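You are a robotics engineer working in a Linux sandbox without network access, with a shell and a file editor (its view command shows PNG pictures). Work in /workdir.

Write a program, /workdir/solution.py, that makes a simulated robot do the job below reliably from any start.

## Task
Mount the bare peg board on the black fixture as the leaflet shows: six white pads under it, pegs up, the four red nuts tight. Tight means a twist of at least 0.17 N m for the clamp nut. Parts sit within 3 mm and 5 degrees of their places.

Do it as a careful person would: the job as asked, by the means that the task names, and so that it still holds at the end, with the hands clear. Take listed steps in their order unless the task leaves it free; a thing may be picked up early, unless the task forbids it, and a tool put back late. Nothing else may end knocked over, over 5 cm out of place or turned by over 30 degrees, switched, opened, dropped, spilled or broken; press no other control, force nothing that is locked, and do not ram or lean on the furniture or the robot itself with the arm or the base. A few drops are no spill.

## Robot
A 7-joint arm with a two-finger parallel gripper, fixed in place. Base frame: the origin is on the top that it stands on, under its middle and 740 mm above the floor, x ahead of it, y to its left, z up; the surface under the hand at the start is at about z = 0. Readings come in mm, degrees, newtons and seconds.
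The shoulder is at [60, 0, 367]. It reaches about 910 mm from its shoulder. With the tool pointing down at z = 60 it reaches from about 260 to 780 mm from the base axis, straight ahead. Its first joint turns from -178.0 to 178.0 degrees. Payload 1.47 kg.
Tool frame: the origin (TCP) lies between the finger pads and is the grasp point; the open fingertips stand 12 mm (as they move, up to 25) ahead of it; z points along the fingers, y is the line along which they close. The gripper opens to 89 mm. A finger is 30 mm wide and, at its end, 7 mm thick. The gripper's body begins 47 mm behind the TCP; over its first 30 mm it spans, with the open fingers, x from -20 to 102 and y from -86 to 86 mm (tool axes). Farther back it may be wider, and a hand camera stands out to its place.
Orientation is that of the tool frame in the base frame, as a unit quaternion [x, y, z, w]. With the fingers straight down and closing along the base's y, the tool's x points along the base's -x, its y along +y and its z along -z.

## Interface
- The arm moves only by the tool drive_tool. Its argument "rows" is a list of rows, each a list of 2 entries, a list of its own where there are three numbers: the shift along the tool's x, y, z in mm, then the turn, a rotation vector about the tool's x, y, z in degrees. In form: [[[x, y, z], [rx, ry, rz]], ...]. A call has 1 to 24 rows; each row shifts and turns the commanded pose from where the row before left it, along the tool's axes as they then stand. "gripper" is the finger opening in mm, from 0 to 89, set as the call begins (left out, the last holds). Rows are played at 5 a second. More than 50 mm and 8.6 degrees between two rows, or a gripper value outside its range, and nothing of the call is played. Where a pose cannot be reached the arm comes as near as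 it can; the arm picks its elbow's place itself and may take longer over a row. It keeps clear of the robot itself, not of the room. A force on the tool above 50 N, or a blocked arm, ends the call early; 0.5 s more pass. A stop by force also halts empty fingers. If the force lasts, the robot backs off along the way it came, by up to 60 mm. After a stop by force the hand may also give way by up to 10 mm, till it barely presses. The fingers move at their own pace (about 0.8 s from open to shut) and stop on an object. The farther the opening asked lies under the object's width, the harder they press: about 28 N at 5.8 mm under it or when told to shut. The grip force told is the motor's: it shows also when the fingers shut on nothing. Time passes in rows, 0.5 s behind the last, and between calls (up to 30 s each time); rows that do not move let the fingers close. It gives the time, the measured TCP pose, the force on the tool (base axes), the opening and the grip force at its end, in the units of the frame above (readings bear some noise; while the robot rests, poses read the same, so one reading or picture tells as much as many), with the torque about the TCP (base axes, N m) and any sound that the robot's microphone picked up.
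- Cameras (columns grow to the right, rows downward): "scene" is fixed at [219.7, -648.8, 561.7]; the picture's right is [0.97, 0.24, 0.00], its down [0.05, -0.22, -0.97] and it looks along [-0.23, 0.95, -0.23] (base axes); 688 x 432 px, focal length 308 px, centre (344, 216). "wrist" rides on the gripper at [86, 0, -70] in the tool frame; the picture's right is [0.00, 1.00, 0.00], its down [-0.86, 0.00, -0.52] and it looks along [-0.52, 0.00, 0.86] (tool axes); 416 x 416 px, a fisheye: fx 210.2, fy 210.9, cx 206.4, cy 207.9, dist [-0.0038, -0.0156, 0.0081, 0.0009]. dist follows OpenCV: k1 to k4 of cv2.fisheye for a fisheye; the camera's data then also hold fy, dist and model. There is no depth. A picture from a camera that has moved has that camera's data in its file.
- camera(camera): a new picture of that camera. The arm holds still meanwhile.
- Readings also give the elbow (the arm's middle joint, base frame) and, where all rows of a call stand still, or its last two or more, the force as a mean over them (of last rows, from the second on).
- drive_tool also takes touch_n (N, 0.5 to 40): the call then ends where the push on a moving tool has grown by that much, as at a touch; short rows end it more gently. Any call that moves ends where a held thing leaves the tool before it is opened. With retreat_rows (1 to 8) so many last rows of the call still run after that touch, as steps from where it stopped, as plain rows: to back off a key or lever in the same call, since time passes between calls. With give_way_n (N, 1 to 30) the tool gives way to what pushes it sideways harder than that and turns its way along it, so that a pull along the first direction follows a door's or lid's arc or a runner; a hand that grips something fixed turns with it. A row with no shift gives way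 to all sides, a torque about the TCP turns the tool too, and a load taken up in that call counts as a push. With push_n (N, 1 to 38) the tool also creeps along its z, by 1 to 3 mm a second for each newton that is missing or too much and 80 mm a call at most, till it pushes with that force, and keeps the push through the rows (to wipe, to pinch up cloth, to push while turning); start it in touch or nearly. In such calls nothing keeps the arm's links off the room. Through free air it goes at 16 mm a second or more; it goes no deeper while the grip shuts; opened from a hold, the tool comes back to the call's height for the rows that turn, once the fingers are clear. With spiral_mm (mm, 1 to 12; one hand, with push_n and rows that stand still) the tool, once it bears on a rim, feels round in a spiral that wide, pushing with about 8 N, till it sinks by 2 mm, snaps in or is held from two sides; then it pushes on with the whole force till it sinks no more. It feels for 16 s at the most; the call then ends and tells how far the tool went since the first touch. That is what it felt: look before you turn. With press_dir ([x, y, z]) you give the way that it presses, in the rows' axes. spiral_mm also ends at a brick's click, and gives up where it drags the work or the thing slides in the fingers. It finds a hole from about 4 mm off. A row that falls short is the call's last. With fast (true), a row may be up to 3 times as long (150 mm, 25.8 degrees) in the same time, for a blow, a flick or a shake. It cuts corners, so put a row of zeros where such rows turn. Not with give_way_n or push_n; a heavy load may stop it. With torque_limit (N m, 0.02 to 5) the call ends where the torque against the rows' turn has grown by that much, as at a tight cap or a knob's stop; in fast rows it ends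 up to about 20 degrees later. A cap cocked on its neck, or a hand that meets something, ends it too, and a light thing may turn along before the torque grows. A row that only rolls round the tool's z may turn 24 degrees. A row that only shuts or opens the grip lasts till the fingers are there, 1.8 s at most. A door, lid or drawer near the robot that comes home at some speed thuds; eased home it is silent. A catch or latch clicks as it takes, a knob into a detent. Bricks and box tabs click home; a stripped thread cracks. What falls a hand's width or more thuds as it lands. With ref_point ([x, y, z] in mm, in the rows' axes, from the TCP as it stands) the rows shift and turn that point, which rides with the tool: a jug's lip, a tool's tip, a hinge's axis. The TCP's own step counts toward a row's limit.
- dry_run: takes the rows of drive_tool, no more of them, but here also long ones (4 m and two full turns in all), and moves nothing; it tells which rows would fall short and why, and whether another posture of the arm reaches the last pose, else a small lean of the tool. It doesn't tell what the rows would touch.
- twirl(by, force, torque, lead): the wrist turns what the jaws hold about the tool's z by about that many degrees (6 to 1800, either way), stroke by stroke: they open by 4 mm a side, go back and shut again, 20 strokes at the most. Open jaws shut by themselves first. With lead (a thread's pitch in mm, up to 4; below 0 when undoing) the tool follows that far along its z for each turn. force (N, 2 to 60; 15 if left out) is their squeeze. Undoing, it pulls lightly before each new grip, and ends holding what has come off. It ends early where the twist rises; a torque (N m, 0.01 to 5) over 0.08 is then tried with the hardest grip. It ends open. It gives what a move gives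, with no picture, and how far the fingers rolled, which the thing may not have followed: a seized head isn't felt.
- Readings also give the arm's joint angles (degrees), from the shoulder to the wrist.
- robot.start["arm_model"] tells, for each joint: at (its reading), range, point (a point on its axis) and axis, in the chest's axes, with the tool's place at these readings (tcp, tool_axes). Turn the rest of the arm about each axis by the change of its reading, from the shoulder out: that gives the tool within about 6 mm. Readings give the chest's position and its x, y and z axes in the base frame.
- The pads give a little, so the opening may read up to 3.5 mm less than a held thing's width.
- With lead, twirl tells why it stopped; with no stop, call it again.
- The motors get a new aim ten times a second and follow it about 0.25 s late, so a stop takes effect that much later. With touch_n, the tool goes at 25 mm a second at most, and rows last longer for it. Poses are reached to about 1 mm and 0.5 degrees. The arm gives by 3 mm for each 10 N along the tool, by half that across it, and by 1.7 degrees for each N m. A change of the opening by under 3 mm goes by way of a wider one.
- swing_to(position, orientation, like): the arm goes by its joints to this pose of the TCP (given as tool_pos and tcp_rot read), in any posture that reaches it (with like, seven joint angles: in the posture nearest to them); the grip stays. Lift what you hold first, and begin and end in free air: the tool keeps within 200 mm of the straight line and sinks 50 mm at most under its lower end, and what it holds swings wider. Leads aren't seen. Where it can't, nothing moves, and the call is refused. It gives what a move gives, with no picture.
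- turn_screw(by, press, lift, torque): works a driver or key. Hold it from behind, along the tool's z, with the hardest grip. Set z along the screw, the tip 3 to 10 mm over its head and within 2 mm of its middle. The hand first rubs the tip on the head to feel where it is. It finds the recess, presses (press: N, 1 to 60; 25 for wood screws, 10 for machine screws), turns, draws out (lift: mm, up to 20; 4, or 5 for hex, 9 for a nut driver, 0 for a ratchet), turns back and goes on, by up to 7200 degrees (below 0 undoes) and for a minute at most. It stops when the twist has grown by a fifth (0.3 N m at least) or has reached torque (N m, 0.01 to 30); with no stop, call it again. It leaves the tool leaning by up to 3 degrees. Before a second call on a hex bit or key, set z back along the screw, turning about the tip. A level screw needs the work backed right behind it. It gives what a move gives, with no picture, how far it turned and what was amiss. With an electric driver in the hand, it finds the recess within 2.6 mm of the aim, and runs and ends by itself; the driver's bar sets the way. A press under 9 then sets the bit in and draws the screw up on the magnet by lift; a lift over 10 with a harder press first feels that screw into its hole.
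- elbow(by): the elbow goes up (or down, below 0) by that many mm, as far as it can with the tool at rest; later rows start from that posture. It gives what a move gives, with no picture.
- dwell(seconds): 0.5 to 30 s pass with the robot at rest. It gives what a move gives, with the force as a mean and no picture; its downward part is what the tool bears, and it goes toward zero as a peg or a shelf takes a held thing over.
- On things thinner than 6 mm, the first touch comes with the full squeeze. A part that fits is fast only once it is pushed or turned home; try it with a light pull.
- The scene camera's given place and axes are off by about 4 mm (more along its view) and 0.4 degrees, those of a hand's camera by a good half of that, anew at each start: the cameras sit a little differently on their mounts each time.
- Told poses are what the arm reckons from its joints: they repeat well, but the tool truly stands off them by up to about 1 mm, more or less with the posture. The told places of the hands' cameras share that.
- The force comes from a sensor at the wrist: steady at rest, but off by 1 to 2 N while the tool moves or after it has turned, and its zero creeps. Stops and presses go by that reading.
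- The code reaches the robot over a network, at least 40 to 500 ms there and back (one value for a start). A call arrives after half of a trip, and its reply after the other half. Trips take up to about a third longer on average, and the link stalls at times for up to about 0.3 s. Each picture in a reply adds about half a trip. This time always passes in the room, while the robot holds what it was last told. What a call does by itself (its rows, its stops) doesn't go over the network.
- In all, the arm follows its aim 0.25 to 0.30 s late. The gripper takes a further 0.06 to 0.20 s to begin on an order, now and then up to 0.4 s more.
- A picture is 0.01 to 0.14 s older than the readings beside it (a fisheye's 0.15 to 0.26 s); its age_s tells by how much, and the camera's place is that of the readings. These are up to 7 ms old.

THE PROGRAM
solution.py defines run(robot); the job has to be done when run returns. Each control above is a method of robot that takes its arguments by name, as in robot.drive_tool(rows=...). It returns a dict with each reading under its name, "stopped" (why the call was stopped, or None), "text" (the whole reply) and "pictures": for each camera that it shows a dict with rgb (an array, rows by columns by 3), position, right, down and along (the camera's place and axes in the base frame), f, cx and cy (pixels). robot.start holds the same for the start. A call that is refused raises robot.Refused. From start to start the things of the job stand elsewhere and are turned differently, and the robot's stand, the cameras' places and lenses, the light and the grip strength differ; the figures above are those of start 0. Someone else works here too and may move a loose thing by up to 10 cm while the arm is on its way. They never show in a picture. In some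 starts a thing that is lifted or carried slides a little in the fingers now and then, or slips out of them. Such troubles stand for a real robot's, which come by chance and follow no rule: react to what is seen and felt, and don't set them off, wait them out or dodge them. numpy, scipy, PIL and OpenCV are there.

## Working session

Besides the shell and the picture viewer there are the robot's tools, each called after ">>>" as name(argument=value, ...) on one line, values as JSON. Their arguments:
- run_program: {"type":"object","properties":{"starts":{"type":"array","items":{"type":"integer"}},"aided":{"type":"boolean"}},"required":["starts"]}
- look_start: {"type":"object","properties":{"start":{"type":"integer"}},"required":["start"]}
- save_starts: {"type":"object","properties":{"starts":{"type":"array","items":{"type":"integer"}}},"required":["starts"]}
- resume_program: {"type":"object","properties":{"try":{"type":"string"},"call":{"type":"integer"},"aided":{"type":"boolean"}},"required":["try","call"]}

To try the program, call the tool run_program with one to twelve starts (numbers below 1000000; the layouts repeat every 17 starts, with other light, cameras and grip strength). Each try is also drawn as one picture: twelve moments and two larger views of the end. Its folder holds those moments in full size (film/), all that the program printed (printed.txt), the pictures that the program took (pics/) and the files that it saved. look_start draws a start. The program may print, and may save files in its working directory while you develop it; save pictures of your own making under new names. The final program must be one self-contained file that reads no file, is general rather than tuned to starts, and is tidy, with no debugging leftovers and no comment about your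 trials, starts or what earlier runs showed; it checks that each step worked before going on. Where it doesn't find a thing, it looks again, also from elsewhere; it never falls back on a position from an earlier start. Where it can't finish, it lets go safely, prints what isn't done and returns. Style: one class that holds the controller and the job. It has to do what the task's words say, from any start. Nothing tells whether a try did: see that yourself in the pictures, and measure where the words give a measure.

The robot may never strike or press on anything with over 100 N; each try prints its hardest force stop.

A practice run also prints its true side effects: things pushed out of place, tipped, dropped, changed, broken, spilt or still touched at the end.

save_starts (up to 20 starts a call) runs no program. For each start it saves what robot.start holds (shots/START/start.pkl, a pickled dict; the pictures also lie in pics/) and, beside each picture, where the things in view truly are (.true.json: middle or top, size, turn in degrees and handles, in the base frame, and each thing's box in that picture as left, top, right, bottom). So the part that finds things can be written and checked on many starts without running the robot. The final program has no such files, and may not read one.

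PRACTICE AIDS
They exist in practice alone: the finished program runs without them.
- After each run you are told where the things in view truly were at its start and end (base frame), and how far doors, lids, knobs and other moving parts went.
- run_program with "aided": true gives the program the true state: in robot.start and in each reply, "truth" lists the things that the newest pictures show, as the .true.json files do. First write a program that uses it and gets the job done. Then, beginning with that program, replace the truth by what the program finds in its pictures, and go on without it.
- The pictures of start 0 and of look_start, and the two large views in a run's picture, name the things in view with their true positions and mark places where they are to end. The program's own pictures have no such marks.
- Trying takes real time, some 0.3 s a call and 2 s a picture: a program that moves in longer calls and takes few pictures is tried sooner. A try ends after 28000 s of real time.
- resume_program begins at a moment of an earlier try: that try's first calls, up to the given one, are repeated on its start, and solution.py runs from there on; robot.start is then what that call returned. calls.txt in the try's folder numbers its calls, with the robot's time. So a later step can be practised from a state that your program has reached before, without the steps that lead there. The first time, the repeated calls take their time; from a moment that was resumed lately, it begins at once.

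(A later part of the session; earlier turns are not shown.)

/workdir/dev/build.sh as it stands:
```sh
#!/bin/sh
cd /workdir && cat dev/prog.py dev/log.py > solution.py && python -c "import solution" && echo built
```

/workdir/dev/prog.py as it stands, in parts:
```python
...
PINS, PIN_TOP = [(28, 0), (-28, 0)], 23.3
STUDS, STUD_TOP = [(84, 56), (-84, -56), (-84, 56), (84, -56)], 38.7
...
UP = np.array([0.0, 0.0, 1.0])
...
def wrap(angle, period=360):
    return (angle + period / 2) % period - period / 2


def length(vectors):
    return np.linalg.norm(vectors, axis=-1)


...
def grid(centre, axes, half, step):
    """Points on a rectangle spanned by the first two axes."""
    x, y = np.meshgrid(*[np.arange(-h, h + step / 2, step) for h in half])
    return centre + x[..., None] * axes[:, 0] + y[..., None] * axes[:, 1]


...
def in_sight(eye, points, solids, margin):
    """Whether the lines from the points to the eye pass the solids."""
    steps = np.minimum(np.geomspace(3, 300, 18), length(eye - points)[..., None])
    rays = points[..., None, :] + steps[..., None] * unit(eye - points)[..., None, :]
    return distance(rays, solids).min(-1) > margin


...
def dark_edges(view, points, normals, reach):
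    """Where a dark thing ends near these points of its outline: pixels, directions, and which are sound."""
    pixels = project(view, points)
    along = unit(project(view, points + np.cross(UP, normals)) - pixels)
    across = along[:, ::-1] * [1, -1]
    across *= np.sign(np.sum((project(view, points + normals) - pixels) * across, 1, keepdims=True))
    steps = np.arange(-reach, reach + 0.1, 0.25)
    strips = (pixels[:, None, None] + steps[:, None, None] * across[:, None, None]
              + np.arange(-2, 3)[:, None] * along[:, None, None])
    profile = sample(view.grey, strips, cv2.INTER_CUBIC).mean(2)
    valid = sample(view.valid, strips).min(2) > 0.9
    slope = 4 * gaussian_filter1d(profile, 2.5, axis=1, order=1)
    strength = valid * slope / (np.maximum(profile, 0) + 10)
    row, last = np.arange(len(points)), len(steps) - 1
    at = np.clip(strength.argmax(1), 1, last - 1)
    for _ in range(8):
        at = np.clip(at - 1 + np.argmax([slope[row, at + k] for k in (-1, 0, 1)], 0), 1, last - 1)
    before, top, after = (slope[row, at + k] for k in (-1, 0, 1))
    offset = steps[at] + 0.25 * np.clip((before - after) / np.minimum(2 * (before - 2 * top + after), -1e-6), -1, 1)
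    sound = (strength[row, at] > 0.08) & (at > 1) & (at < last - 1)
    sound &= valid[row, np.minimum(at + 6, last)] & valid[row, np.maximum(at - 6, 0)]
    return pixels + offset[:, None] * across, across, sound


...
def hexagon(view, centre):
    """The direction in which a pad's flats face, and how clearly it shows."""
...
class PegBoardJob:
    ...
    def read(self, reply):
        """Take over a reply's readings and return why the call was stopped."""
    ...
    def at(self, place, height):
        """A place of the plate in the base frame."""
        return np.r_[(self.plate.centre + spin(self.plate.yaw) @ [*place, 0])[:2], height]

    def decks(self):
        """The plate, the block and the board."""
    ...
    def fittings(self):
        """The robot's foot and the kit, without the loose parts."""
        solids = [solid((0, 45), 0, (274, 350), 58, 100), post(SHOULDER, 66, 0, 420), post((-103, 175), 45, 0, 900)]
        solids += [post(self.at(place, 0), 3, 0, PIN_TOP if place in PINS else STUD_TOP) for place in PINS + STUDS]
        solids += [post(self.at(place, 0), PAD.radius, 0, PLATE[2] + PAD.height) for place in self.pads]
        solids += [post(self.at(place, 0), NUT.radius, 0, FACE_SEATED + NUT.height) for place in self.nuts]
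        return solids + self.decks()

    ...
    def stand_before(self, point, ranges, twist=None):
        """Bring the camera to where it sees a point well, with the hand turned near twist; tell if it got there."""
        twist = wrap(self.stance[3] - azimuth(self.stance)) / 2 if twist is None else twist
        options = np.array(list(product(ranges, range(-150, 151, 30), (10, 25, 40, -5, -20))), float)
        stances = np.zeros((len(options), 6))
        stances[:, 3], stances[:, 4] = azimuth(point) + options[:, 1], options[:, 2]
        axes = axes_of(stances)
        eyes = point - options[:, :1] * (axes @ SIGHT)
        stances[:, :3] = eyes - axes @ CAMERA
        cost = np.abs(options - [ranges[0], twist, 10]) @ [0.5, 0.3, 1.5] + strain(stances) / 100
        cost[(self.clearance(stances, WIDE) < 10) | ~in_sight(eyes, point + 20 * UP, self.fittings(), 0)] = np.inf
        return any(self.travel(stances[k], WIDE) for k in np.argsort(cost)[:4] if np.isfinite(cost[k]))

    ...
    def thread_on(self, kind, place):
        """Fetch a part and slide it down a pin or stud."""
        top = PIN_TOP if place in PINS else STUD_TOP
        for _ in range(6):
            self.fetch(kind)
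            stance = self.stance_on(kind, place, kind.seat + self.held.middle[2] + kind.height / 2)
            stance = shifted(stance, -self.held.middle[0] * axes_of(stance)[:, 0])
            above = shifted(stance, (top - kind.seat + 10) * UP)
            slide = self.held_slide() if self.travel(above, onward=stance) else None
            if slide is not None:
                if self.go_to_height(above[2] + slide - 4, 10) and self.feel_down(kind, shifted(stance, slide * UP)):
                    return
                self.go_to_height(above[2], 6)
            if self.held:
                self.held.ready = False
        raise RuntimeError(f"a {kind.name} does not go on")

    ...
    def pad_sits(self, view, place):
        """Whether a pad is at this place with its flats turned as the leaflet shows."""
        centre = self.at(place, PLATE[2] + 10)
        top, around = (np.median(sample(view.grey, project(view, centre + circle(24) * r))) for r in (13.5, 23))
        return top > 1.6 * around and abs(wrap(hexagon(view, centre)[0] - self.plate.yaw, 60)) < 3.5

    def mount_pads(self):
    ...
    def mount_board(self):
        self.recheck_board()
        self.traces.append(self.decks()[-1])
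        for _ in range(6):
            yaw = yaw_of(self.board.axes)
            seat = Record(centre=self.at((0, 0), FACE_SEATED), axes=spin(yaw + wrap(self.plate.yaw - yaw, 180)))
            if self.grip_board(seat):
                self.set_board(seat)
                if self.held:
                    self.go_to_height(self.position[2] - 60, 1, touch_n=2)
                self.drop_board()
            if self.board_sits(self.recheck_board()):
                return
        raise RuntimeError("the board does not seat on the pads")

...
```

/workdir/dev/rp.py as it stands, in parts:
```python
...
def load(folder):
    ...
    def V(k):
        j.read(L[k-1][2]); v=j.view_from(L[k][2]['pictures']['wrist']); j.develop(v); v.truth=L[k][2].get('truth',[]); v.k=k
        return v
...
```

View /workdir/dev/a.png

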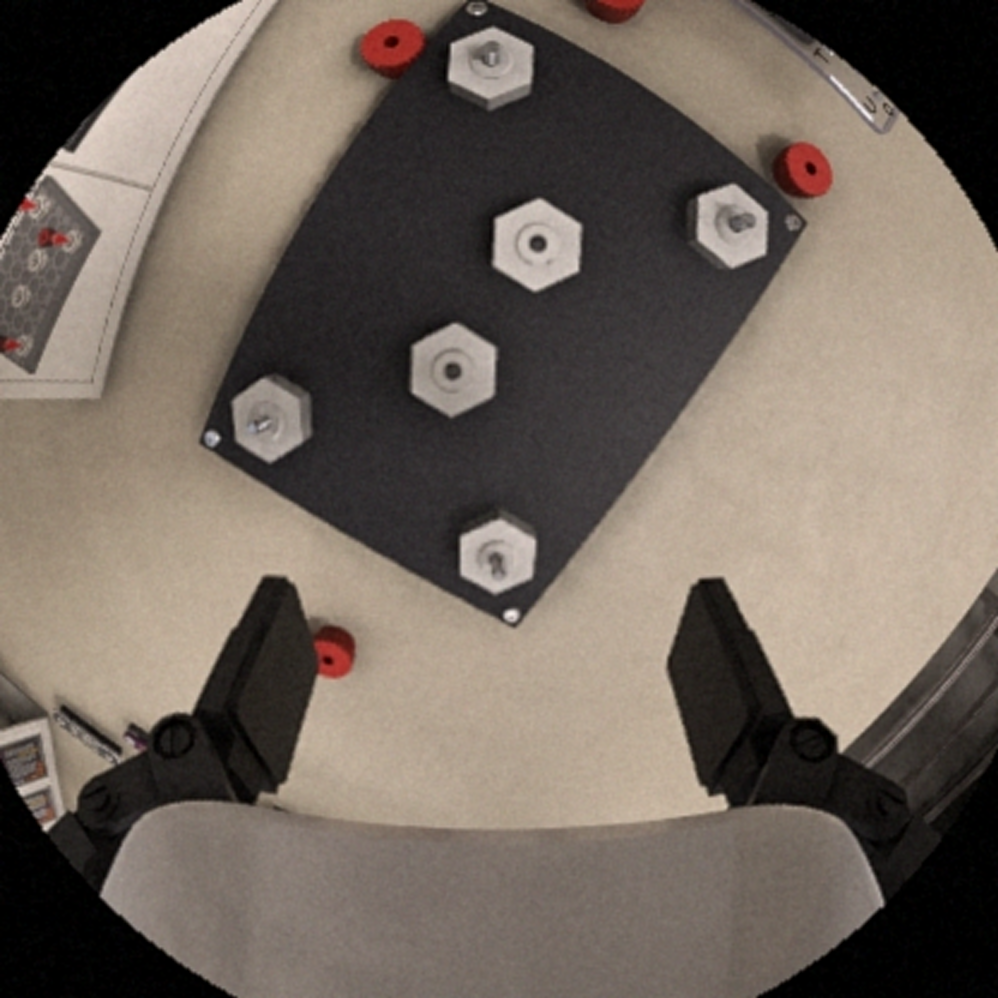

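```bash
cd /workdir; cat > dev/f6.py <<'E'
exec(open('dev/rp.py').read())
from multiprocessing import Pool
def one(f):
    R=[]
    try: j,L,cams,V=load(f)
    except Exception as x: return R
    txt=open(f+'/printed.txt').read()
    for k in [int(a) for a in re.findall(r'#(\d+) camera[^\n]*\n<look view[^\n]*\n<pad_sits',txt)]:
        v=V(k)
        for place in PINS+STUDS:
            c=j.at(place,22)
            t=[t for t in v.truth if 'pad' in t['name'] and length(np.array(t['centre'][:2])-c[:2])<5]
            if not t: continue
            a=hexagon(v,c); b=max((hexagon(v,p) for p in grid(c,np.eye(3),(2.5,2.5),0.5).reshape(-1,3)),key=lambda h:h[1])
            R.append((wrap(a[0]-t[0]['yaw'],60),wrap(b[0]-t[0]['yaw'],60),a[1],b[1]))
    return R
fs=[os.path.dirname(f) for f in sorted(glob.glob('runs/*/log.pkl'))]
A=np.array(sum(Pool(2).map(one,fs),[])); print(len(A)); print(np.percentile(np.abs(A),[0,5,50,90,99,100],axis=0))
E
time python dev/f6.py
```

```text
210
[[0.   0.   0.01 0.03]
 [0.04 0.02 0.02 0.05]
 [0.45 0.4  0.06 0.08]
 [1.08 0.92 0.12 0.15]
 [2.34 1.47 0.17 0.18]
 [3.72 1.79 0.2  0.21]]
real	0m11.793s
user	0m21.371s
sys	0m0.728s
```

```bash
cd /workdir; python - <<'E'
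p='/workdir/dev/prog.py'; s=open(p).read()
def rep(a,b):
    global s
    assert s.count(a)==1,(s.count(a),a); s=s.replace(a,b)
rep('''        return top > 1.6 * around and abs(wrap(hexagon(view, centre)[0] - self.plate.yaw, 60)) < 3.5
''','''        fits = [hexagon(view, middle) for middle in grid(centre, np.eye(3), (2.5, 2.5), 0.5).reshape(-1, 3)]
        yaw, _ = max(fits, key=lambda fit: fit[1])
        return top > 1.6 * around and abs(wrap(yaw - self.plate.yaw, 60)) < 3.5
''')
rep('~in_sight(eyes, point + 20 * UP, self.fittings(), 0)','~in_sight(eyes, point + 28 * UP, self.fittings(), 0)')
open(p,'w').write(s)
E
for r in 029_start1 028_start11; do echo == $r; awk '/^>grip_board/{c++} c==1' runs/$r/printed.txt | sed 's/j=\[[^]]*\]//' | cut -c1-190 | head -40; done
```

```text
== 029_start1
>grip_board board [510.1 288.6  26. ] [-0.1  0.   0. ] 0.00
    #155 drive 5 {'gripper': 44} t=220.5 p=[699.0, 288.4, 102.0] w=43.7 g=0.1 F=[-0.1, 0.6, -0.2]    
    #157 camera
<locate_board True board [785.6 288.   47.5] [-0.1  0.3 -0.1] 0.74
    #158 drive 4  t=222.9 p=[699.6, 288.2, 77.9] w=43.7 g=0.1 F=[-0.1, 0.3, 0.0]    
    #159 drive 24 {'touch_n': 1} t=225.2 p=[699.2, 288.2, 74.4] w=43.7 g=0.1 F=[0.0, -0.1, -0.2]  stopped in row 8: the force on the tool changed by as much as was asked; the commanded pos  
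    #160 drive 5 {'gripper': 44} t=226.8 p=[699.1, 288.1, 74.4] w=43.7 g=0.0 F=[0.1, -0.2, -0.2]    
    #161 drive 7  t=228.8 p=[699.0, 288.6, 104.2] w=43.7 g=0.1 F=[0.3, 0.2, -0.3]    
<grip_board False 
>recheck_board
    #163 drive 5 {'gripper': 89} t=231.3 p=[717.8, 261.2, 153.0] w=88.3 g=0.0 F=[0.1, -0.3, -0.2]    
    #165 camera
<locate_board True board [785.1 288.   46.7] [-0.1 -0.1  0.1] 0.82
<recheck_board view 
<fit_plate None 
<board_sits False 
== 028_start11
>grip_board board [509.8 290.9  26. ] [-0.  0.  0.] 0.00
    #164 drive 5 {'gripper': 44} t=256.4 p=[698.1, 291.3, 102.5] w=43.6 g=0.1 F=[-0.3, 0.4, 0.2]    
    #166 camera
<locate_board True board [784.9 290.7  47. ] [-0.1  0.1  0. ] 0.77
    #167 drive 4  t=259.3 p=[698.3, 290.2, 77.6] w=43.6 g=0.1 F=[-0.6, 0.0, -0.2]    
    #168 drive 24 {'touch_n': 1} t=261.9 p=[698.2, 290.3, 73.2] w=43.6 g=0.0 F=[0.2, 0.0, 0.5]  stopped in row 9: the force on the tool changed by as much as was asked; the commanded pos  
    #169 drive 5 {'gripper': 44} t=263.6 p=[698.2, 290.3, 73.2] w=43.6 g=0.0 F=[0.1, 0.2, 0.2]    
    #170 drive 7  t=265.7 p=[697.5, 290.5, 103.1] w=43.6 g=0.1 F=[0.4, -0.1, 0.1]    
<grip_board False 
>recheck_board
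    #172 drive 5 {'gripper': 89} t=267.7 p=[717.6, 263.8, 153.8] w=88.4 g=0.1 F=[-0.1, -0.3, 0.2]    
    #174 camera
<locate_board True board [784.6 291.   47. ] [-0.1  0.  -0.1] 0.86
<recheck_board view 
<fit_plate None 
<board_sits False 
```

```bash
cd /workdir; grep "travel FAILED" -B6 -A10 runs/029_start20/printed.txt | cut -c1-210; echo; grep "^<close_on False" -B9 -A12 runs/028_start30/printed.txt | sed 's/j=\[[^]]*\]//'| cut -c1-190; echo; grep "held thing left" -B6 -A14 runs/028_start14/printed.txt | sed 's/j=\[[^]]*\]//'| cut -c1-190
```

```text
>pick pad
    #138 drive 24 {'gripper': 89} t=207.3 p=[256.8, 266.5, 63.0] w=88.8 g=0.0 F=[-0.2, 0.4, 0.0] j=[10, 19, 32, 157, -20, 7, -70]   
    #139 drive 6 {'gripper': 89} t=209.2 p=[206.0, 259.3, 66.7] w=88.8 g=0.1 F=[0.8, -0.1, -0.2] j=[-2, 20, 48, 159, -27, 14, -94]   
    #141 camera
<look view n(544,278) n(338,174) n(185,221) p(123,230)
    #143 drive 20 {'gripper': 45.0} t=216.6 p=[146.3, 254.0, 65.4] w=45.6 g=0.1 F=[-0.6, 0.2, 0.3] j=[112, 39, -46, 132, 39, 69, -18]   
  travel FAILED [145.4 254.9  65.   48.1 -40.    0. ]
    #145 drive 3 {'gripper': 45.0} t=218.0 p=[140.2, 248.1, 68.9] w=45.6 g=0.0 F=[0.0, 0.3, 0.3] j=[119, 32, -49, 141, 41, 59, -15]   
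>close_on pad@[123.2 230.1   0. ] [124.1 231.2  30.9  48.1 -32.    0. ] 45.0
    #146 drive 16 {'touch_n': 5} t=221.9 p=[124.4, 231.4, 31.2] w=45.6 g=0.2 F=[0.0, 0.5, -0.1] j=[117, 37, -43, 143, 49, 54, -20]   
    #147 drive 5 {'gripper': 0} t=224.0 p=[124.4, 231.3, 31.1] w=30.7 g=27.4 F=[-0.1, 0.7, -0.3] j=[117, 37, -43, 143, 49, 54, -20]   
<close_on True 
>set_aside
    #149 drive 11  t=227.0 p=[130.1, 312.1, 56.4] w=30.7 g=28.2 F=[-0.6, 0.1, 0.2] j=[116, 39, -44, 129, 42, 63, -13]   
    #150 drive 23 {'touch_n': 3} t=231.7 p=[129.7, 311.7, 31.1] w=30.7 g=28.4 F=[0.4, 0.0, 0.5] j=[114, 44, -41, 128, 45, 62, -15] stopped in row 20: the force on the tool changed by as much as was asked; the c
    #151 drive 5 {'gripper': 46} t=233.6 p=[129.7, 311.7, 31.1] w=46.1 g=0.1 F=[0.5, -0.2, 0.2] j=[114, 43, -40, 128, 45, 61, -14]   
    #152 drive 4  t=235.1 p=[140.7, 325.8, 61.3] w=46.1 g=0.1 F=[0.4, -0.1, -0.6] j=[114, 40, -43, 126, 40, 65, -12]   

    #250 drive 5 {'gripper': 37.4} t=504.0 p=[586.8, 132.9, 75.5] w=36.6 g=0.1 F=[-0.4, -0.2, 0.0]    
    #252 camera
<look view n(587,132)
    #254 drive 2 {'gripper': 37.4} t=506.4 p=[586.8, 132.9, 75.2] w=36.6 g=0.1 F=[-0.1, -0.7, -0.4]    
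>close_on nut@[586.7 132.5   0. ] [586.7 132.5  30.4  15.    0.    0. ] 37.4
    #255 drive 16 {'touch_n': 5} t=510.3 p=[586.8, 131.8, 30.4] w=36.6 g=0.1 F=[0.0, 0.2, 0.5]    
    #256 drive 5 {'gripper': 0} t=512.5 p=[586.8, 132.0, 30.4] w=0.0 g=17.5 F=[-0.3, 0.1, 0.3]    
    #257 drive 5 {'gripper': 37.4} t=514.6 p=[586.8, 132.0, 30.4] w=36.6 g=0.1 F=[-0.3, 0.1, 0.1]    
    #258 drive 4  t=516.0 p=[586.7, 132.3, 65.0] w=36.6 g=0.0 F=[0.2, 0.3, 0.2]    
<close_on False 
>inspect nut [586.9 132.8   0. ] [0. 0. 1.]
    #260 drive 4 {'gripper': 89} t=517.6 p=[516.3, 115.1, 115.8] w=88.8 g=0.1 F=[-0.1, 0.1, -0.2]    
    #262 camera
<look view n(630,159)
>pick nut
    #264 drive 5 {'gripper': 37.4} t=520.7 p=[630.6, 158.2, 75.6] w=37.7 g=0.0 F=[0.3, -0.1, 0.4]    
    #266 camera
<look view n(630,159)
    #268 drive 2 {'gripper': 37.4} t=523.2 p=[629.9, 159.3, 75.5] w=37.7 g=0.1 F=[0.4, 0.0, 0.3]    
>close_on nut@[629.8 158.7   0. ] [629.8 158.7  30.4  15.    0.    0. ] 37.4
    #269 drive 17 {'touch_n': 5} t=527.2 p=[629.9, 158.5, 30.8] w=37.7 g=0.0 F=[-0.1, -0.3, 0.2]    
    #270 drive 5 {'gripper': 0} t=529.3 p=[629.9, 158.5, 30.9] w=24.8 g=21.1 F=[-0.1, 0.2, 0.1]    

<close_on True 
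    #104 drive 23  t=147.5 p=[592.4, -103.8, 75.4] w=31.0 g=27.9 F=[-0.1, 0.0, -0.3]    
    #106 camera
<held_slide None 
>set_aside
    #108 drive 12  t=151.6 p=[492.7, -303.7, 51.5] w=0.0 g=22.7 F=[0.4, 0.0, -0.3]    
    #109 drive 23 {'touch_n': 3} t=152.4 p=[492.7, -303.7, 51.6] w=0.0 g=23.5 F=[-0.4, -0.2, 0.2]  stopped in row 1: the held thing left the tool; the commanded pose is now the measured one 
    #110 drive 5 {'gripper': 45.0} t=154.6 p=[492.6, -303.6, 51.5] w=45.4 g=0.0 F=[-0.3, -0.2, 0.2]    
    #111 drive 4  t=156.2 p=[492.6, -303.2, 86.2] w=45.4 g=0.1 F=[-0.3, -0.4, 0.3]    
>inspect pad [ 492.7 -303.7   51.5] [0. 0. 1.]
    #113 drive 3 {'gripper': 89} t=157.5 p=[433.0, -262.0, 116.6] w=88.6 g=0.0 F=[-0.1, -0.2, 0.2]    
    #115 camera
<look view p(224,-59) p(567,-9) n(523,36) n(338,-111) n(346,-47) p(486,-304)
>pick pad
    #117 drive 3 {'gripper': 45.0} t=160.6 p=[485.3, -304.0, 71.6] w=45.4 g=0.0 F=[-0.3, -0.2, 0.4]    
    #119 camera
<look view p(224,-59) p(567,-9) n(523,36) n(338,-111) n(346,-47) p(486,-304)
    #121 drive 2 {'gripper': 45.0} t=163.3 p=[486.0, -304.1, 71.5] w=45.4 g=0.1 F=[-0.3, 0.0, 0.3]    
>close_on pad@[ 485.9 -303.9    0. ] [ 485.9 -303.9   26.7  322.     0.     0. ] 45.0
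    #122 drive 16 {'touch_n': 5} t=167.2 p=[486.1, -303.6, 27.1] w=45.4 g=0.0 F=[-0.2, -0.1, 0.3]    
    #123 drive 5 {'gripper': 0} t=169.2 p=[486.2, -303.5, 27.1] w=31.0 g=27.8 F=[-0.3, -0.1, 0.4]    
```

```bash
cd /workdir; python - <<'E'
p='/workdir/dev/prog.py'; s=open(p).read()
a='''        self.traces.append(self.decks()[-1])
        for _ in range(6):'''
assert s.count(a)==1
s=s.replace(a,a.replace('range(6)','range(8)'))
open(p,'w').write(s)
E
cat >> dev/log.py <<'E'
_run = run
def run(robot):
    import io, contextlib
    _run(robot)
    print('.' * 1500)
E
sh dev/build.sh
```

```text
built
```

>>> run_program(starts=[34,38,39,42,43,44,50,47,48,40,36,37], aided=true)

```text
start 34: the program ran to its end; ended at 1032 s after 385 calls; force stops 0; side effects: none; picture: runs/030_start34/film.png
truly, at the start (base frame, mm): spacer pad middle [263.0, 390.0, 7.0], turned 59.0 degrees; spacer pad middle [311.0, 146.0, 7.0], turned 0.0 degrees; spacer pad middle [381.0, 102.0, 7.0], turned 65.0 degrees; spacer pad middle [155.0, 313.0, 7.0], turned -146.0 degrees; spacer pad middle [191.0, 151.0, 7.0], turned 157.0 degrees; spacer pad middle [226.0, 315.0, 7.0], turned -106.0 degrees; bare peg board middle [735.0, 240.0, 47.0], turned 0.0 degrees; clamp nut middle [324.0, 279.0, 8.0], turned -112.0 degrees; clamp nut middle [471.0, 10.0, 8.0], turned 145.0 degrees; clamp nut middle [622.0, 183.0, 8.0], turned 1.0 degrees; clamp nut middle [575.0, 46.0, 8.0], turned 15.0 degrees; fixture leaflet middle [564.0, 505.0, 133.0], turned 4.0 degrees; four-stud bridge middle [70.0, 285.0, 12.0], turned 0.0 degrees; brown led block middle [70.0, 165.0, 13.0], turned 0.0 degrees; three-stud bridge middle [15.0, 270.0, 12.0], turned 0.0 degrees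; black resistor block middle [15.0, 375.0, 12.0], turned 0.0 degrees
truly, at the end (base frame, mm): spacer pad middle [376.0, 184.0, 19.0], turned 0.0 degrees; spacer pad middle [488.0, 240.0, 19.0], turned 0.0 degrees; spacer pad middle [432.0, 240.0, 19.0], turned 60.0 degrees; spacer pad middle [376.0, 296.0, 19.0], turned -180.0 degrees; spacer pad middle [544.0, 184.0, 19.0], turned 120.0 degrees; spacer pad middle [544.0, 296.0, 19.0], turned -120.0 degrees; bare peg board middle [460.0, 240.0, 26.0], turned 0.0 degrees; clamp nut middle [544.0, 184.0, 34.0], turned -14.0 degrees; clamp nut middle [544.0, 296.0, 34.0], turned -106.0 degrees; clamp nut middle [376.0, 184.0, 34.0], turned 96.0 degrees; clamp nut middle [376.0, 296.0, 34.0], turned 143.0 degrees; fixture leaflet middle [564.0, 505.0, 133.0], turned 4.0 degrees; brown led block middle [70.0, 165.0, 13.0], turned 0.0 degrees
p=[544.1, 183.3, 66.6] w=0.0 g=19.8 F=[-0.5, 0.0, 0.7] j=[18, 35, 3, 117, -4, 29, 14] stopped in row 13: the force on the tool changed by as much as was asked; the commanded po  
    #378 drive 5 {'gripper': 89} t=1025.0 p=[543.9, 183.2, 66.4] w=88.7 g=0.1 F=[0.0, 0.0, -0.2] j=[18, 35, 3, 117, -4, 29, 14]   
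    #379 drive 4  t=1026.5 p=[544.2, 183.2, 101.8] w=88.7 g=0.1 F=[-0.1, 0.0, 0.1] j=[17, 30, 4, 117, -3, 33, 14]   
<nut_is_down True 
>recheck_board
    #381 drive 5 {'gripper': 89} t=1028.5 p=[396.9, 201.4, 132.3] w=88.7 g=0.1 F=[-0.2, -0.2, 0.2] j=[19, 6, 11, 154, -5, 11, 3]   
    #383 camera
<locate_board True board [459.1 239.8  26.3] [0.1 0.1 0.4] 0.93
<recheck_board view 
<fit_plate plate [459.4 239.   12. ] 0.04 mount [ 1.   0.7 -3.2] [ 1. -3. -1.] 
<board_sits True 
The board is mounted and its four nuts are tight.
>leave
    #385 drive 4 {'gripper': 89} t=1032.2 p=[459.6, 238.9, 200.5] w=88.7 g=0.1 F=[-0.1, 0.0, 0.5] j=[19, 10, 12, 128, -3, 43, 2]   
real seconds 1479
............................................................................................................................................................................................................................................................................................................................................................................................................................................................................................................................................................................................................................................................................................................................................................................................................................................................................................................................................................................................................................................................................................................................................................................................................................................................................................................................................................................................................................................................................................................................................................

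start 38: the program ran to its end; ended at 1042 s after 419 calls; force stops 0; side effects: none; picture: runs/030_start38/film.png
truly, at the start (base frame, mm): spacer pad middle [142.0, -170.0, 7.0], turned -48.0 degrees; spacer pad middle [77.0, -292.0, 7.0], turned -158.0 degrees; spacer pad middle [55.0, -195.0, 7.0], turned 85.0 degrees; spacer pad middle [361.0, -316.0, 7.0], turned -166.0 degrees; spacer pad middle [364.0, -496.0, 7.0], turned -110.0 degrees; spacer pad middle [363.0, -120.0, 7.0], turned -167.0 degrees; bare peg board middle [240.0, -685.0, 47.0], turned -90.0 degrees; clamp nut middle [319.0, -202.0, 8.0], turned -19.0 degrees; clamp nut middle [232.0, -193.0, 8.0], turned 159.0 degrees; clamp nut middle [375.0, -173.0, 8.0], turned -96.0 degrees; clamp nut middle [56.0, -459.0, 8.0], turned 43.0 degrees
truly, at the end (base frame, mm): spacer pad middle [185.0, -494.0, 19.0], turned -30.0 degrees; spacer pad middle [241.0, -382.0, 19.0], turned -150.0 degrees; spacer pad middle [297.0, -326.0, 19.0], turned 91.0 degrees; spacer pad middle [185.0, -326.0, 19.0], turned -30.0 degrees; spacer pad middle [297.0, -494.0, 19.0], turned 30.0 degrees; spacer pad middle [241.0, -438.0, 19.0], turned 150.0 degrees; bare peg board middle [241.0, -410.0, 26.0], turned -90.0 degrees; clamp nut middle [184.0, -494.0, 34.0], turned 22.0 degrees; clamp nut middle [184.0, -326.0, 34.0], turned -140.0 degrees; clamp nut middle [296.0, -326.0, 34.0], turned -9.0 degrees; clamp nut middle [296.0, -494.0, 34.0], turned 154.0 degrees; fixture leaflet middle [525.0, -440.0, 133.0], turned -90.0 degrees; four-stud bridge middle [285.0, -20.0, 12.0], turned -90.0 degrees; brown led block middle [165.0, -20.0, 13.0], turned -90.0 degrees
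0.0 g=20.1 F=[-0.2, -0.2, 0.1] j=[-30, 23, -20, 142, 24, 18, 3] stopped in row 13: the force on the tool changed by as much as was asked; the commanded po  
    #412 drive 5 {'gripper': 89} t=1035.8 p=[296.2, -325.2, 66.3] w=88.7 g=0.1 F=[0.0, 0.1, -0.4] j=[-30, 23, -20, 142, 24, 18, 3]   
    #413 drive 4  t=1037.2 p=[296.6, -325.4, 101.8] w=88.7 g=0.0 F=[0.1, 0.1, -0.2] j=[-26, 17, -26, 143, 18, 23, 8]   
<nut_is_down True 
>recheck_board
    #415 drive 4 {'gripper': 89} t=1038.7 p=[212.0, -342.5, 133.0] w=88.7 g=0.0 F=[0.3, -0.3, -0.4] j=[-30, 3, -34, 157, 8, 10, -6]   
    #417 camera
<locate_board True board [ 240.9 -408.8   26.2] [-90.   -0.2   0. ] 0.89
<recheck_board view 
<fit_plate plate [ 239.2 -408.1   12. ] 89.93 mount [0.3 1.  2.3] [ 1. -0.  0.] 
<board_sits True 
The board is mounted and its four nuts are tight.
>leave
    #419 drive 4 {'gripper': 89} t=1041.7 p=[239.7, -409.4, 200.1] w=88.7 g=0.0 F=[0.2, -0.1, -0.2] j=[-31, 8, -35, 132, 7, 42, -6]   
real seconds 1465
.........................................................................................................................................................................................................................................................................................................................................................................................................................................................................................................................................................................................................................................................................................................................................................................................................................................................................................................................................................................................................................................................................................................................................................................................................................................................................................................................................................................................................................................................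...................................................................................................

start 39: the program ran to its end; ended at 981 s after 383 calls; force stops 0; side effects: none; picture: runs/030_start39/film.png
truly, at the start (base frame, mm): spacer pad middle [346.0, 168.0, 7.0], turned 129.0 degrees; spacer pad middle [242.0, 143.0, 7.0], turned 32.0 degrees; spacer pad middle [166.0, 247.0, 7.0], turned 129.0 degrees; spacer pad middle [239.0, 376.0, 7.0], turned 77.0 degrees; spacer pad middle [481.0, 112.0, 7.0], turned -27.0 degrees; spacer pad middle [240.0, 226.0, 7.0], turned -126.0 degrees; bare peg board middle [685.0, 290.0, 47.0], turned 0.0 degrees; clamp nut middle [308.0, 419.0, 8.0], turned -129.0 degrees; clamp nut middle [610.0, 431.0, 8.0], turned 11.0 degrees; clamp nut middle [425.0, 398.0, 8.0], turned -29.0 degrees; clamp nut middle [571.0, 309.0, 8.0], turned -24.0 degrees; fixture leaflet middle [386.0, 571.0, 133.0], turned 0.0 degrees; four-stud bridge middle [20.0, 335.0, 12.0], turned 0.0 degrees
truly, at the end (base frame, mm): spacer pad middle [326.0, 346.0, 19.0], turned 60.0 degrees; spacer pad middle [326.0, 233.0, 19.0], turned 0.0 degrees; spacer pad middle [494.0, 234.0, 19.0], turned 60.0 degrees; spacer pad middle [382.0, 289.0, 19.0], turned 61.0 degrees; spacer pad middle [439.0, 290.0, 19.0], turned 0.0 degrees; spacer pad middle [494.0, 346.0, 19.0], turned -120.0 degrees; bare peg board middle [410.0, 290.0, 26.0], turned 0.0 degrees; clamp nut middle [326.0, 346.0, 34.0], turned -22.0 degrees; clamp nut middle [326.0, 234.0, 34.0], turned 105.0 degrees; clamp nut middle [494.0, 234.0, 34.0], turned -4.0 degrees; clamp nut middle [494.0, 346.0, 34.0], turned 72.0 degrees; fixture leaflet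 middle [386.0, 571.0, 133.0], turned 0.0 degrees; four-stud bridge middle [20.0, 335.0, 12.0], turned 0.0 degrees; brown led block middle [20.0, 215.0, 13.0], turned 0.0 degrees
494.4, 233.9, 66.7] w=0.0 g=20.6 F=[-0.2, -0.1, 0.6] j=[3, 35, 24, 121, -28, 30, -60] stopped in row 13: the force on the tool changed by as much as was asked; the commanded po  
    #376 drive 5 {'gripper': 89} t=973.5 p=[494.1, 233.8, 66.3] w=88.9 g=0.0 F=[0.0, 0.0, -0.2] j=[3, 35, 24, 121, -28, 30, -61]   
    #377 drive 4  t=974.9 p=[493.7, 233.8, 101.9] w=88.9 g=0.1 F=[0.0, 0.1, -0.3] j=[1, 30, 27, 122, -24, 34, -63]   
<nut_is_down True 
>recheck_board
    #379 drive 12 {'gripper': 89} t=978.0 p=[353.9, 243.1, 131.6] w=88.9 g=0.1 F=[0.3, 0.5, 0.2] j=[14, 4, 24, 156, -8, 10, 6]   
    #381 camera
<locate_board True board [410.2 289.3  25.8] [ 0.3  0.  -0.2] 0.84
<recheck_board view 
<fit_plate plate [410.8 288.8  12. ] 0.05 mount [ 1.4  1.3 -2.6] [ 1. -2. -4.] 
<board_sits True 
The board is mounted and its four nuts are tight.
>leave
    #383 drive 4 {'gripper': 89} t=981.0 p=[410.6, 289.8, 200.6] w=88.9 g=0.1 F=[0.0, 0.1, 0.1] j=[14, 9, 26, 130, -6, 42, 4]   
real seconds 1366
......................................................................................................................................................................................................................................................................................................................................................................................................................................................................................................................................................................................................................................................................................................................................................................................................................................................................................................................................................................................................................................................................................................................................................................................................................................................................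......................................................................................................................................................................................................................................................................................

start 42: the program ran to its end; ended at 1012 s after 377 calls; force stops 0; side effects: none; picture: runs/030_start42/film.png
truly, at the start (base frame, mm): spacer pad middle [155.0, 466.0, 7.0], turned 108.0 degrees; spacer pad middle [384.0, 114.0, 7.0], turned -5.0 degrees; spacer pad middle [116.0, 393.0, 7.0], turned 48.0 degrees; spacer pad middle [93.0, 262.0, 7.0], turned -156.0 degrees; spacer pad middle [452.0, 166.0, 7.0], turned 48.0 degrees; spacer pad middle [468.0, 430.0, 7.0], turned -171.0 degrees; bare peg board middle [685.0, 290.0, 47.0], turned 0.0 degrees; clamp nut middle [621.0, 360.0, 8.0], turned 4.0 degrees; clamp nut middle [522.0, 400.0, 8.0], turned 132.0 degrees; clamp nut middle [174.0, 393.0, 8.0], turned 127.0 degrees; clamp nut middle [384.0, 173.0, 8.0], turned 93.0 degrees
truly, at the end (base frame, mm): spacer pad middle [326.0, 234.0, 19.0], turned 0.0 degrees; spacer pad middle [438.0, 290.0, 19.0], turned 0.0 degrees; spacer pad middle [326.0, 346.0, 19.0], turned 0.0 degrees; spacer pad middle [494.0, 234.0, 19.0], turned 119.0 degrees; spacer pad middle [382.0, 290.0, 19.0], turned 0.0 degrees; spacer pad middle [494.0, 346.0, 19.0], turned -120.0 degrees; bare peg board middle [410.0, 290.0, 26.0], turned 0.0 degrees; clamp nut middle [494.0, 234.0, 34.0], turned 23.0 degrees; clamp nut middle [326.0, 234.0, 34.0], turned 175.0 degrees; clamp nut middle [494.0, 346.0, 34.0], turned 170.0 degrees; clamp nut middle [326.0, 346.0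, 34.0], turned 129.0 degrees; fixture leaflet middle [440.0, 575.0, 133.0], turned 0.0 degrees; four-stud bridge middle [20.0, 335.0, 12.0], turned 0.0 degrees; brown led block middle [20.0, 215.0, 13.0], turned 0.0 degrees
23, -2, 27, 29]   
    #369 drive 18 {'touch_n': 2} t=1002.4 p=[493.9, 233.7, 66.7] w=0.0 g=19.7 F=[0.2, 0.0, 0.3] j=[26, 32, 2, 123, -3, 26, 29] stopped in row 13: the force on the tool changed by as much as was asked; the commanded po  
    #370 drive 5 {'gripper': 89} t=1004.8 p=[493.8, 233.7, 66.5] w=88.9 g=0.0 F=[0.0, 0.0, -0.1] j=[26, 32, 2, 123, -3, 26, 29]   
    #371 drive 4  t=1006.3 p=[493.2, 233.6, 101.7] w=88.9 g=0.1 F=[-0.1, -0.2, -0.1] j=[26, 26, 3, 124, -2, 30, 28]   
<nut_is_down True 
>recheck_board
    #373 drive 8 {'gripper': 89} t=1008.7 p=[353.7, 244.4, 132.2] w=88.9 g=0.1 F=[-0.3, 0.0, 0.1] j=[26, 4, 13, 156, -5, 10, 4]   
    #375 camera
<locate_board True board [409.5 290.4  26.1] [ 0.3  0.2 -0.1] 0.91
<recheck_board view 
<fit_plate None 
<board_sits True 
The board is mounted and its four nuts are tight.
>leave
    #377 drive 4 {'gripper': 89} t=1012.0 p=[410.2, 290.5, 200.3] w=88.9 g=0.1 F=[-0.3, 0.0, 0.1] j=[26, 8, 14, 130, -2, 42, 2]   
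real seconds 1459
............................................................................................................................................................................................................................................................................................................................................................................................................................................................................................................................................................................................................................................................................................................................................................................................................................................................................................................................................................................................................................................................................................................................................................................................................................................................................................................................................................................................................................................................................................................................................................

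start 43: the program ran to its end; ended at 1161 s after 438 calls; force stops 0; side effects: none; picture: runs/030_start43/film.png
truly, at the start (base frame, mm): spacer pad middle [247.0, 400.0, 7.0], turned -52.0 degrees; spacer pad middle [185.0, 39.0, 7.0], turned -77.0 degrees; spacer pad middle [296.0, 151.0, 7.0], turned 114.0 degrees; spacer pad middle [481.0, 126.0, 7.0], turned 10.0 degrees; spacer pad middle [74.0, 253.0, 7.0], turned 149.0 degrees; spacer pad middle [393.0, 160.0, 7.0], turned -48.0 degrees; bare peg board middle [685.0, 290.0, 47.0], turned 0.0 degrees; clamp nut middle [190.0, 252.0, 8.0], turned 31.0 degrees; clamp nut middle [459.0, 391.0, 8.0], turned 171.0 degrees; clamp nut middle [273.0, 318.0, 8.0], turned -123.0 degrees; clamp nut middle [489.0, 441.0, 8.0], turned -80.0 degrees; fixture leaflet middle [440.0, 575.0, 133.0], turned 0.0 degrees
truly, at the end (base frame, mm): spacer pad middle [326.0, 234.0, 19.0], turned -60.0 degrees; spacer pad middle [326.0, 346.0, 19.0], turned -60.0 degrees; spacer pad middle [495.0, 346.0, 19.0], turned 120.0 degrees; spacer pad middle [438.0, 290.0, 19.0], turned 0.0 degrees; spacer pad middle [494.0, 233.0, 19.0], turned 120.0 degrees; spacer pad middle [382.0, 290.0, 19.0], turned -60.0 degrees; bare peg board middle [410.0, 290.0, 26.0], turned 0.0 degrees; clamp nut middle [494.0, 346.0, 34.0], turned 98.0 degrees; clamp nut middle [494.0, 234.0, 34.0], turned -152.0 degrees; clamp nut middle [326.0, 346.0, 34.0], turned 8.0 degrees; clamp nut middle [326.0, 234.0, 34.0], turned 74.0 degrees; fixture leaflet middle [440.0, 575.0, 133.0], turned 0.0 degrees; four-stud bridge middle [20.0, 335.0, 12.0], turned 0.0 degrees; brown led block middle [20.0, 215.0, 13.0], turned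 0.0 degrees
493.6, 234.5, 66.8] w=0.0 g=19.8 F=[0.1, 0.0, 0.5] j=[25, 32, 3, 123, -4, 26, 25] stopped in row 13: the force on the tool changed by as much as was asked; the commanded po  
    #431 drive 5 {'gripper': 89} t=1152.9 p=[493.6, 234.1, 66.6] w=88.8 g=0.0 F=[-0.1, 0.1, 0.0] j=[25, 32, 3, 123, -4, 26, 25]   
    #432 drive 4  t=1154.5 p=[493.0, 234.2, 101.7] w=88.8 g=0.0 F=[-0.2, 0.0, -0.2] j=[25, 26, 4, 123, -3, 30, 24]   
<nut_is_down True 
>recheck_board
    #434 drive 7 {'gripper': 89} t=1157.1 p=[354.1, 242.9, 133.3] w=88.8 g=0.1 F=[0.0, -0.2, -0.1] j=[25, 4, 14, 156, -4, 11, 3]   
    #436 camera
<locate_board True board [409.3 289.5  26.4] [-0.3  0.1  0.3] 0.99
<recheck_board view 
<fit_plate plate [409.7 289.4  12. ] 0.48 mount [ 1.4 -2.  -3.6] [-1.  1. -2.] 
<board_sits True 
The board is mounted and its four nuts are tight.
>leave
    #438 drive 4 {'gripper': 89} t=1161.1 p=[409.4, 289.8, 200.2] w=88.8 g=0.0 F=[-0.1, 0.1, -0.4] j=[25, 8, 15, 130, -3, 42, 2]   
real seconds 1509
............................................................................................................................................................................................................................................................................................................................................................................................................................................................................................................................................................................................................................................................................................................................................................................................................................................................................................................................................................................................................................................................................................................................................................................................................................................................................................................................................................................................................................................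................................................................................................................

start 44: the program ran to its end; ended at 1158 s after 477 calls; force stops 0; side effects: none; picture: runs/030_start44/film.png
truly, at the start (base frame, mm): spacer pad middle [577.0, 134.0, 7.0], turned 127.0 degrees; spacer pad middle [516.0, 103.0, 7.0], turned -177.0 degrees; spacer pad middle [345.0, 253.0, 7.0], turned -96.0 degrees; spacer pad middle [351.0, 343.0, 7.0], turned 30.0 degrees; spacer pad middle [514.0, 369.0, 7.0], turned 134.0 degrees; spacer pad middle [296.0, 431.0, 7.0], turned 141.0 degrees; bare peg board middle [835.0, 240.0, 47.0], turned 0.0 degrees; clamp nut middle [692.0, 326.0, 8.0], turned 18.0 degrees; clamp nut middle [793.0, 360.0, 8.0], turned 55.0 degrees; clamp nut middle [726.0, 156.0, 8.0], turned -171.0 degrees; clamp nut middle [411.0, 325.0, 8.0], turned -67.0 degrees; black resistor block middle [115.0, 375.0, 12.0], turned 0.0 degrees; four-stud bridge middle [170.0, 285.0, 12.0], turned 0.0 degrees; three-stud bridge middle [115.0, 270.0, 12.0], turned 0.0 degrees; yellow lamp block middle [60.0, 275.0, 23.0], turned 0.0 degrees; fixture leaflet middle [590.0, 524.0, 133.0], turned 0.0 degrees
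truly, at the end (base frame, mm): spacer pad middle [476.0, 296.0, 19.0], turned 120.0 degrees; spacer pad middle [588.0, 240.0, 19.0], turned -180.0 degrees; spacer pad middle [532.0, 239.0, 19.0], turned -119.0 degrees; spacer pad middle [476.0, 184.0, 19.0], turned 0.0 degrees; spacer pad middle [644.0, 184.0, 19.0], turned 120.0 degrees; spacer pad middle [644.0, 296.0, 19.0], turned 179.0 degrees; bare peg board middle [559.0, 240.0, 26.0], turned 0.0 degrees; clamp nut middle [644.0, 184.0, 34.0], turned 51.0 degrees; clamp nut middle [476.0, 296.0, 34.0], turned 140.0 degrees; clamp nut middle [476.0, 184.0, 34.0], turned -76.0 degrees; clamp nut middle [644.0, 296.0, 34.0], turned 28.0 degrees; fixture leaflet middle [590.0, 524.0, 133.0], turned 0.0 degrees; four-stud bridge middle [170.0, 285.0, 12.0], turned 0.0 degrees; brown led block middle [170.0, 165.0, 13.0], turned 0.0 degrees
=[476.9, 296.2, 67.2] w=0.0 g=19.9 F=[-0.4, 0.0, 0.8] j=[29, 34, 6, 118, -7, 29, 23] stopped in row 13: the force on the tool changed by as much as was asked; the commanded po  
    #470 drive 5 {'gripper': 89} t=1151.5 p=[477.1, 296.0, 67.0] w=88.8 g=0.1 F=[0.0, 0.1, 0.3] j=[29, 34, 6, 118, -7, 29, 23]   
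    #471 drive 4  t=1153.0 p=[476.6, 296.0, 102.1] w=88.8 g=0.0 F=[-0.1, 0.0, 0.2] j=[28, 29, 7, 119, -6, 33, 22]   
<nut_is_down True 
>recheck_board
    #473 drive 4 {'gripper': 89} t=1154.7 p=[495.3, 207.7, 132.3] w=88.8 g=0.1 F=[-0.5, 0.3, 0.1] j=[17, 18, 8, 135, -7, 18, 5]   
    #475 camera
<locate_board True board [559.8 239.3  26.3] [ 0.3 -0.1 -0.2] 0.84
<recheck_board view 
<fit_plate plate [560.6 237.5  12. ] 180.17 mount [ 0.8 -2.4 -3.7] [-2.  2.  2.] 
<board_sits True 
The board is mounted and its four nuts are tight.
>leave
    #477 drive 4 {'gripper': 89} t=1158.2 p=[560.8, 238.8, 200.5] w=88.8 g=0.0 F=[0.0, 0.3, 0.2] j=[18, 25, 9, 106, -5, 50, 3]   
real seconds 1580
............................................................................................................................................................................................................................................................................................................................................................................................................................................................................................................................................................................................................................................................................................................................................................................................................................................................................................................................................................................................................................................................................................................................................................................................................................................................................................................................................................................................................................................................................................................................................................

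start 50: the program ran to its end; ended at 1095 s after 412 calls; force stops 0; side effects: none; picture: runs/030_start50/film.png
truly, at the start (base frame, mm): spacer pad middle [275.0, 41.0, 7.0], turned 28.0 degrees; spacer pad middle [173.0, 83.0, 7.0], turned -54.0 degrees; spacer pad middle [203.0, 237.0, 7.0], turned -130.0 degrees; spacer pad middle [158.0, 518.0, 7.0], turned -103.0 degrees; spacer pad middle [401.0, 145.0, 7.0], turned 89.0 degrees; spacer pad middle [408.0, 413.0, 7.0], turned 48.0 degrees; bare peg board middle [685.0, 290.0, 47.0], turned 0.0 degrees; clamp nut middle [161.0, 350.0, 8.0], turned 145.0 degrees; clamp nut middle [288.0, 407.0, 8.0], turned -130.0 degrees; clamp nut middle [476.0, 164.0, 8.0], turned -50.0 degrees; clamp nut middle [211.0, 355.0, 8.0], turned -31.0 degrees
truly, at the end (base frame, mm): spacer pad middle [326.0, 234.0, 19.0], turned 60.0 degrees; spacer pad middle [326.0, 346.0, 19.0], turned -60.0 degrees; spacer pad middle [382.0, 290.0, 19.0], turned 180.0 degrees; spacer pad middle [494.0, 234.0, 19.0], turned 120.0 degrees; spacer pad middle [438.0, 289.0, 19.0], turned 120.0 degrees; spacer pad middle [494.0, 346.0, 19.0], turned -180.0 degrees; bare peg board middle [410.0, 290.0, 26.0], turned 0.0 degrees; clamp nut middle [326.0, 346.0, 34.0], turned -165.0 degrees; clamp nut middle [494.0, 234.0, 34.0], turned -154.0 degrees; clamp nut middle [494.0, 346.0, 34.0], turned 59.0 degrees; clamp nut middle [326.0, 234.0, 34.0], turned 5.0 degrees; fixture leaflet middle [458.0, 567.0, 133.0], turned -1.0 degrees; four-stud bridge middle [20.0, 335.0, 12.0], turned 0.0 degrees; brown led block middle [20.0, 215.0, 13.0], turned 0.0 degrees
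=[493.1, 233.1, 66.8] w=0.0 g=22.9 F=[-0.1, 0.4, 0.1] j=[22, 31, 6, 124, -7, 24, 14] stopped in row 12: the force on the tool changed by as much as was asked; the commanded po  
    #405 drive 5 {'gripper': 89} t=1087.8 p=[494.0, 233.4, 66.9] w=88.9 g=0.0 F=[-0.3, 0.5, 0.1] j=[22, 32, 6, 124, -7, 24, 14]   
    #406 drive 4  t=1089.3 p=[492.6, 232.8, 102.5] w=88.9 g=0.0 F=[-0.1, 0.1, -0.2] j=[21, 26, 7, 125, -6, 28, 13]   
<nut_is_down True 
>recheck_board
    #408 drive 5 {'gripper': 89} t=1091.2 p=[354.0, 244.5, 132.3] w=88.9 g=0.1 F=[-0.2, 0.4, -0.2] j=[23, 4, 16, 155, -5, 11, 4]   
    #410 camera
<locate_board True board [410.1 290.5  26.2] [0.  0.2 0.2] 0.93
<recheck_board view 
<fit_plate plate [410.5 289.6  12. ] 0.28 mount [ 0.7  2.6 -3.9] [-3.  4. -4.] 
<board_sits True 
The board is mounted and its four nuts are tight.
>leave
    #412 drive 4 {'gripper': 89} t=1094.7 p=[411.1, 290.3, 200.6] w=88.9 g=0.1 F=[-0.1, 0.3, -0.1] j=[23, 8, 16, 130, -4, 42, 3]   
real seconds 1465
.........................................................................................................................................................................................................................................................................................................................................................................................................................................................................................................................................................................................................................................................................................................................................................................................................................................................................................................................................................................................................................................................................................................................................................................................................................................................................................................................................................................................................................................................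...................................................................................................

start 47: the program ran to its end; ended at 1107 s after 423 calls; force stops 0; side effects: none; picture: runs/030_start47/film.png
truly, at the start (base frame, mm): spacer pad middle [292.0, 125.0, 7.0], turned -20.0 degrees; spacer pad middle [237.0, 15.0, 7.0], turned 165.0 degrees; spacer pad middle [457.0, 273.0, 7.0], turned -83.0 degrees; spacer pad middle [335.0, 199.0, 7.0], turned -172.0 degrees; spacer pad middle [526.0, 154.0, 7.0], turned 28.0 degrees; spacer pad middle [444.0, -132.0, 7.0], turned 0.0 degrees; bare peg board middle [216.0, -195.0, 47.0], turned -135.0 degrees; clamp nut middle [357.0, -171.0, 8.0], turned -111.0 degrees; clamp nut middle [587.0, 133.0, 8.0], turned -116.0 degrees; clamp nut middle [252.0, -275.0, 8.0], turned 146.0 degrees; clamp nut middle [173.0, -274.0, 8.0], turned 105.0 degrees; fixture leaflet middle [598.0, -181.0, 133.0], turned -136.0 degrees
truly, at the end (base frame, mm): spacer pad middle [430.0, 19.0, 19.0], turned -15.0 degrees; spacer pad middle [510.0, 20.0, 19.0], turned 165.0 degrees; spacer pad middle [390.0, -99.0, 19.0], turned -135.0 degrees; spacer pad middle [390.0, -20.0, 19.0], turned 165.0 degrees; spacer pad middle [430.0, 99.0, 19.0], turned 45.0 degrees; spacer pad middle [311.0, -20.0, 19.0], turned -135.0 degrees; bare peg board middle [411.0, 1.0, 26.0], turned -135.0 degrees; clamp nut middle [430.0, 99.0, 34.0], turned 0.0 degrees; clamp nut middle [390.0, -99.0, 34.0], turned -66.0 degrees; clamp nut middle [311.0, -20.0, 34.0], turned -73.0 degrees; clamp nut middle [509.0, 20.0, 34.0], turned -48.0 degrees; fixture leaflet middle [598.0, -181.0, 133.0], turned -136.0 degrees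; four-stud bridge middle [718.0, 244.0, 12.0], turned -135.0 degrees; brown led block middle [633.0, 329.0, 13.0], turned -135.0 degrees
.4, 20.5, 67.1] w=0.0 g=22.5 F=[-0.1, 0.1, 0.2] j=[20, 28, -15, 132, 18, 22, 62] stopped in row 13: the force on the tool changed by as much as was asked; the commanded po  
    #416 drive 5 {'gripper': 89} t=1098.4 p=[509.2, 20.3, 66.8] w=88.8 g=0.0 F=[0.0, 0.1, -0.1] j=[19, 28, -15, 132, 18, 22, 61]   
    #417 drive 4  t=1099.9 p=[509.0, 20.7, 101.8] w=88.8 g=0.1 F=[-0.2, 0.0, -0.3] j=[22, 22, -18, 133, 14, 27, 64]   
<nut_is_down True 
>recheck_board
    #419 drive 12 {'gripper': 89} t=1103.2 p=[339.7, 1.3, 132.6] w=88.8 g=0.1 F=[0.0, 0.0, -0.2] j=[16, -14, -25, 174, -29, 9, 19]   
    #421 camera
<locate_board True board [411.9   1.   26.5] [44.9  0.2  0.2] 0.94
<recheck_board view 
<fit_plate plate [410.   1.  12.] 45.25 mount [2.5 2.1 1.5] [-1.  1.  0.] 
<board_sits True 
The board is mounted and its four nuts are tight.
>leave
    #423 drive 4 {'gripper': 89} t=1106.7 p=[411.6, -0.5, 200.1] w=88.8 g=0.1 F=[0.1, -0.1, -0.2] j=[29, -12, -30, 151, -9, 39, 7]   
real seconds 1544
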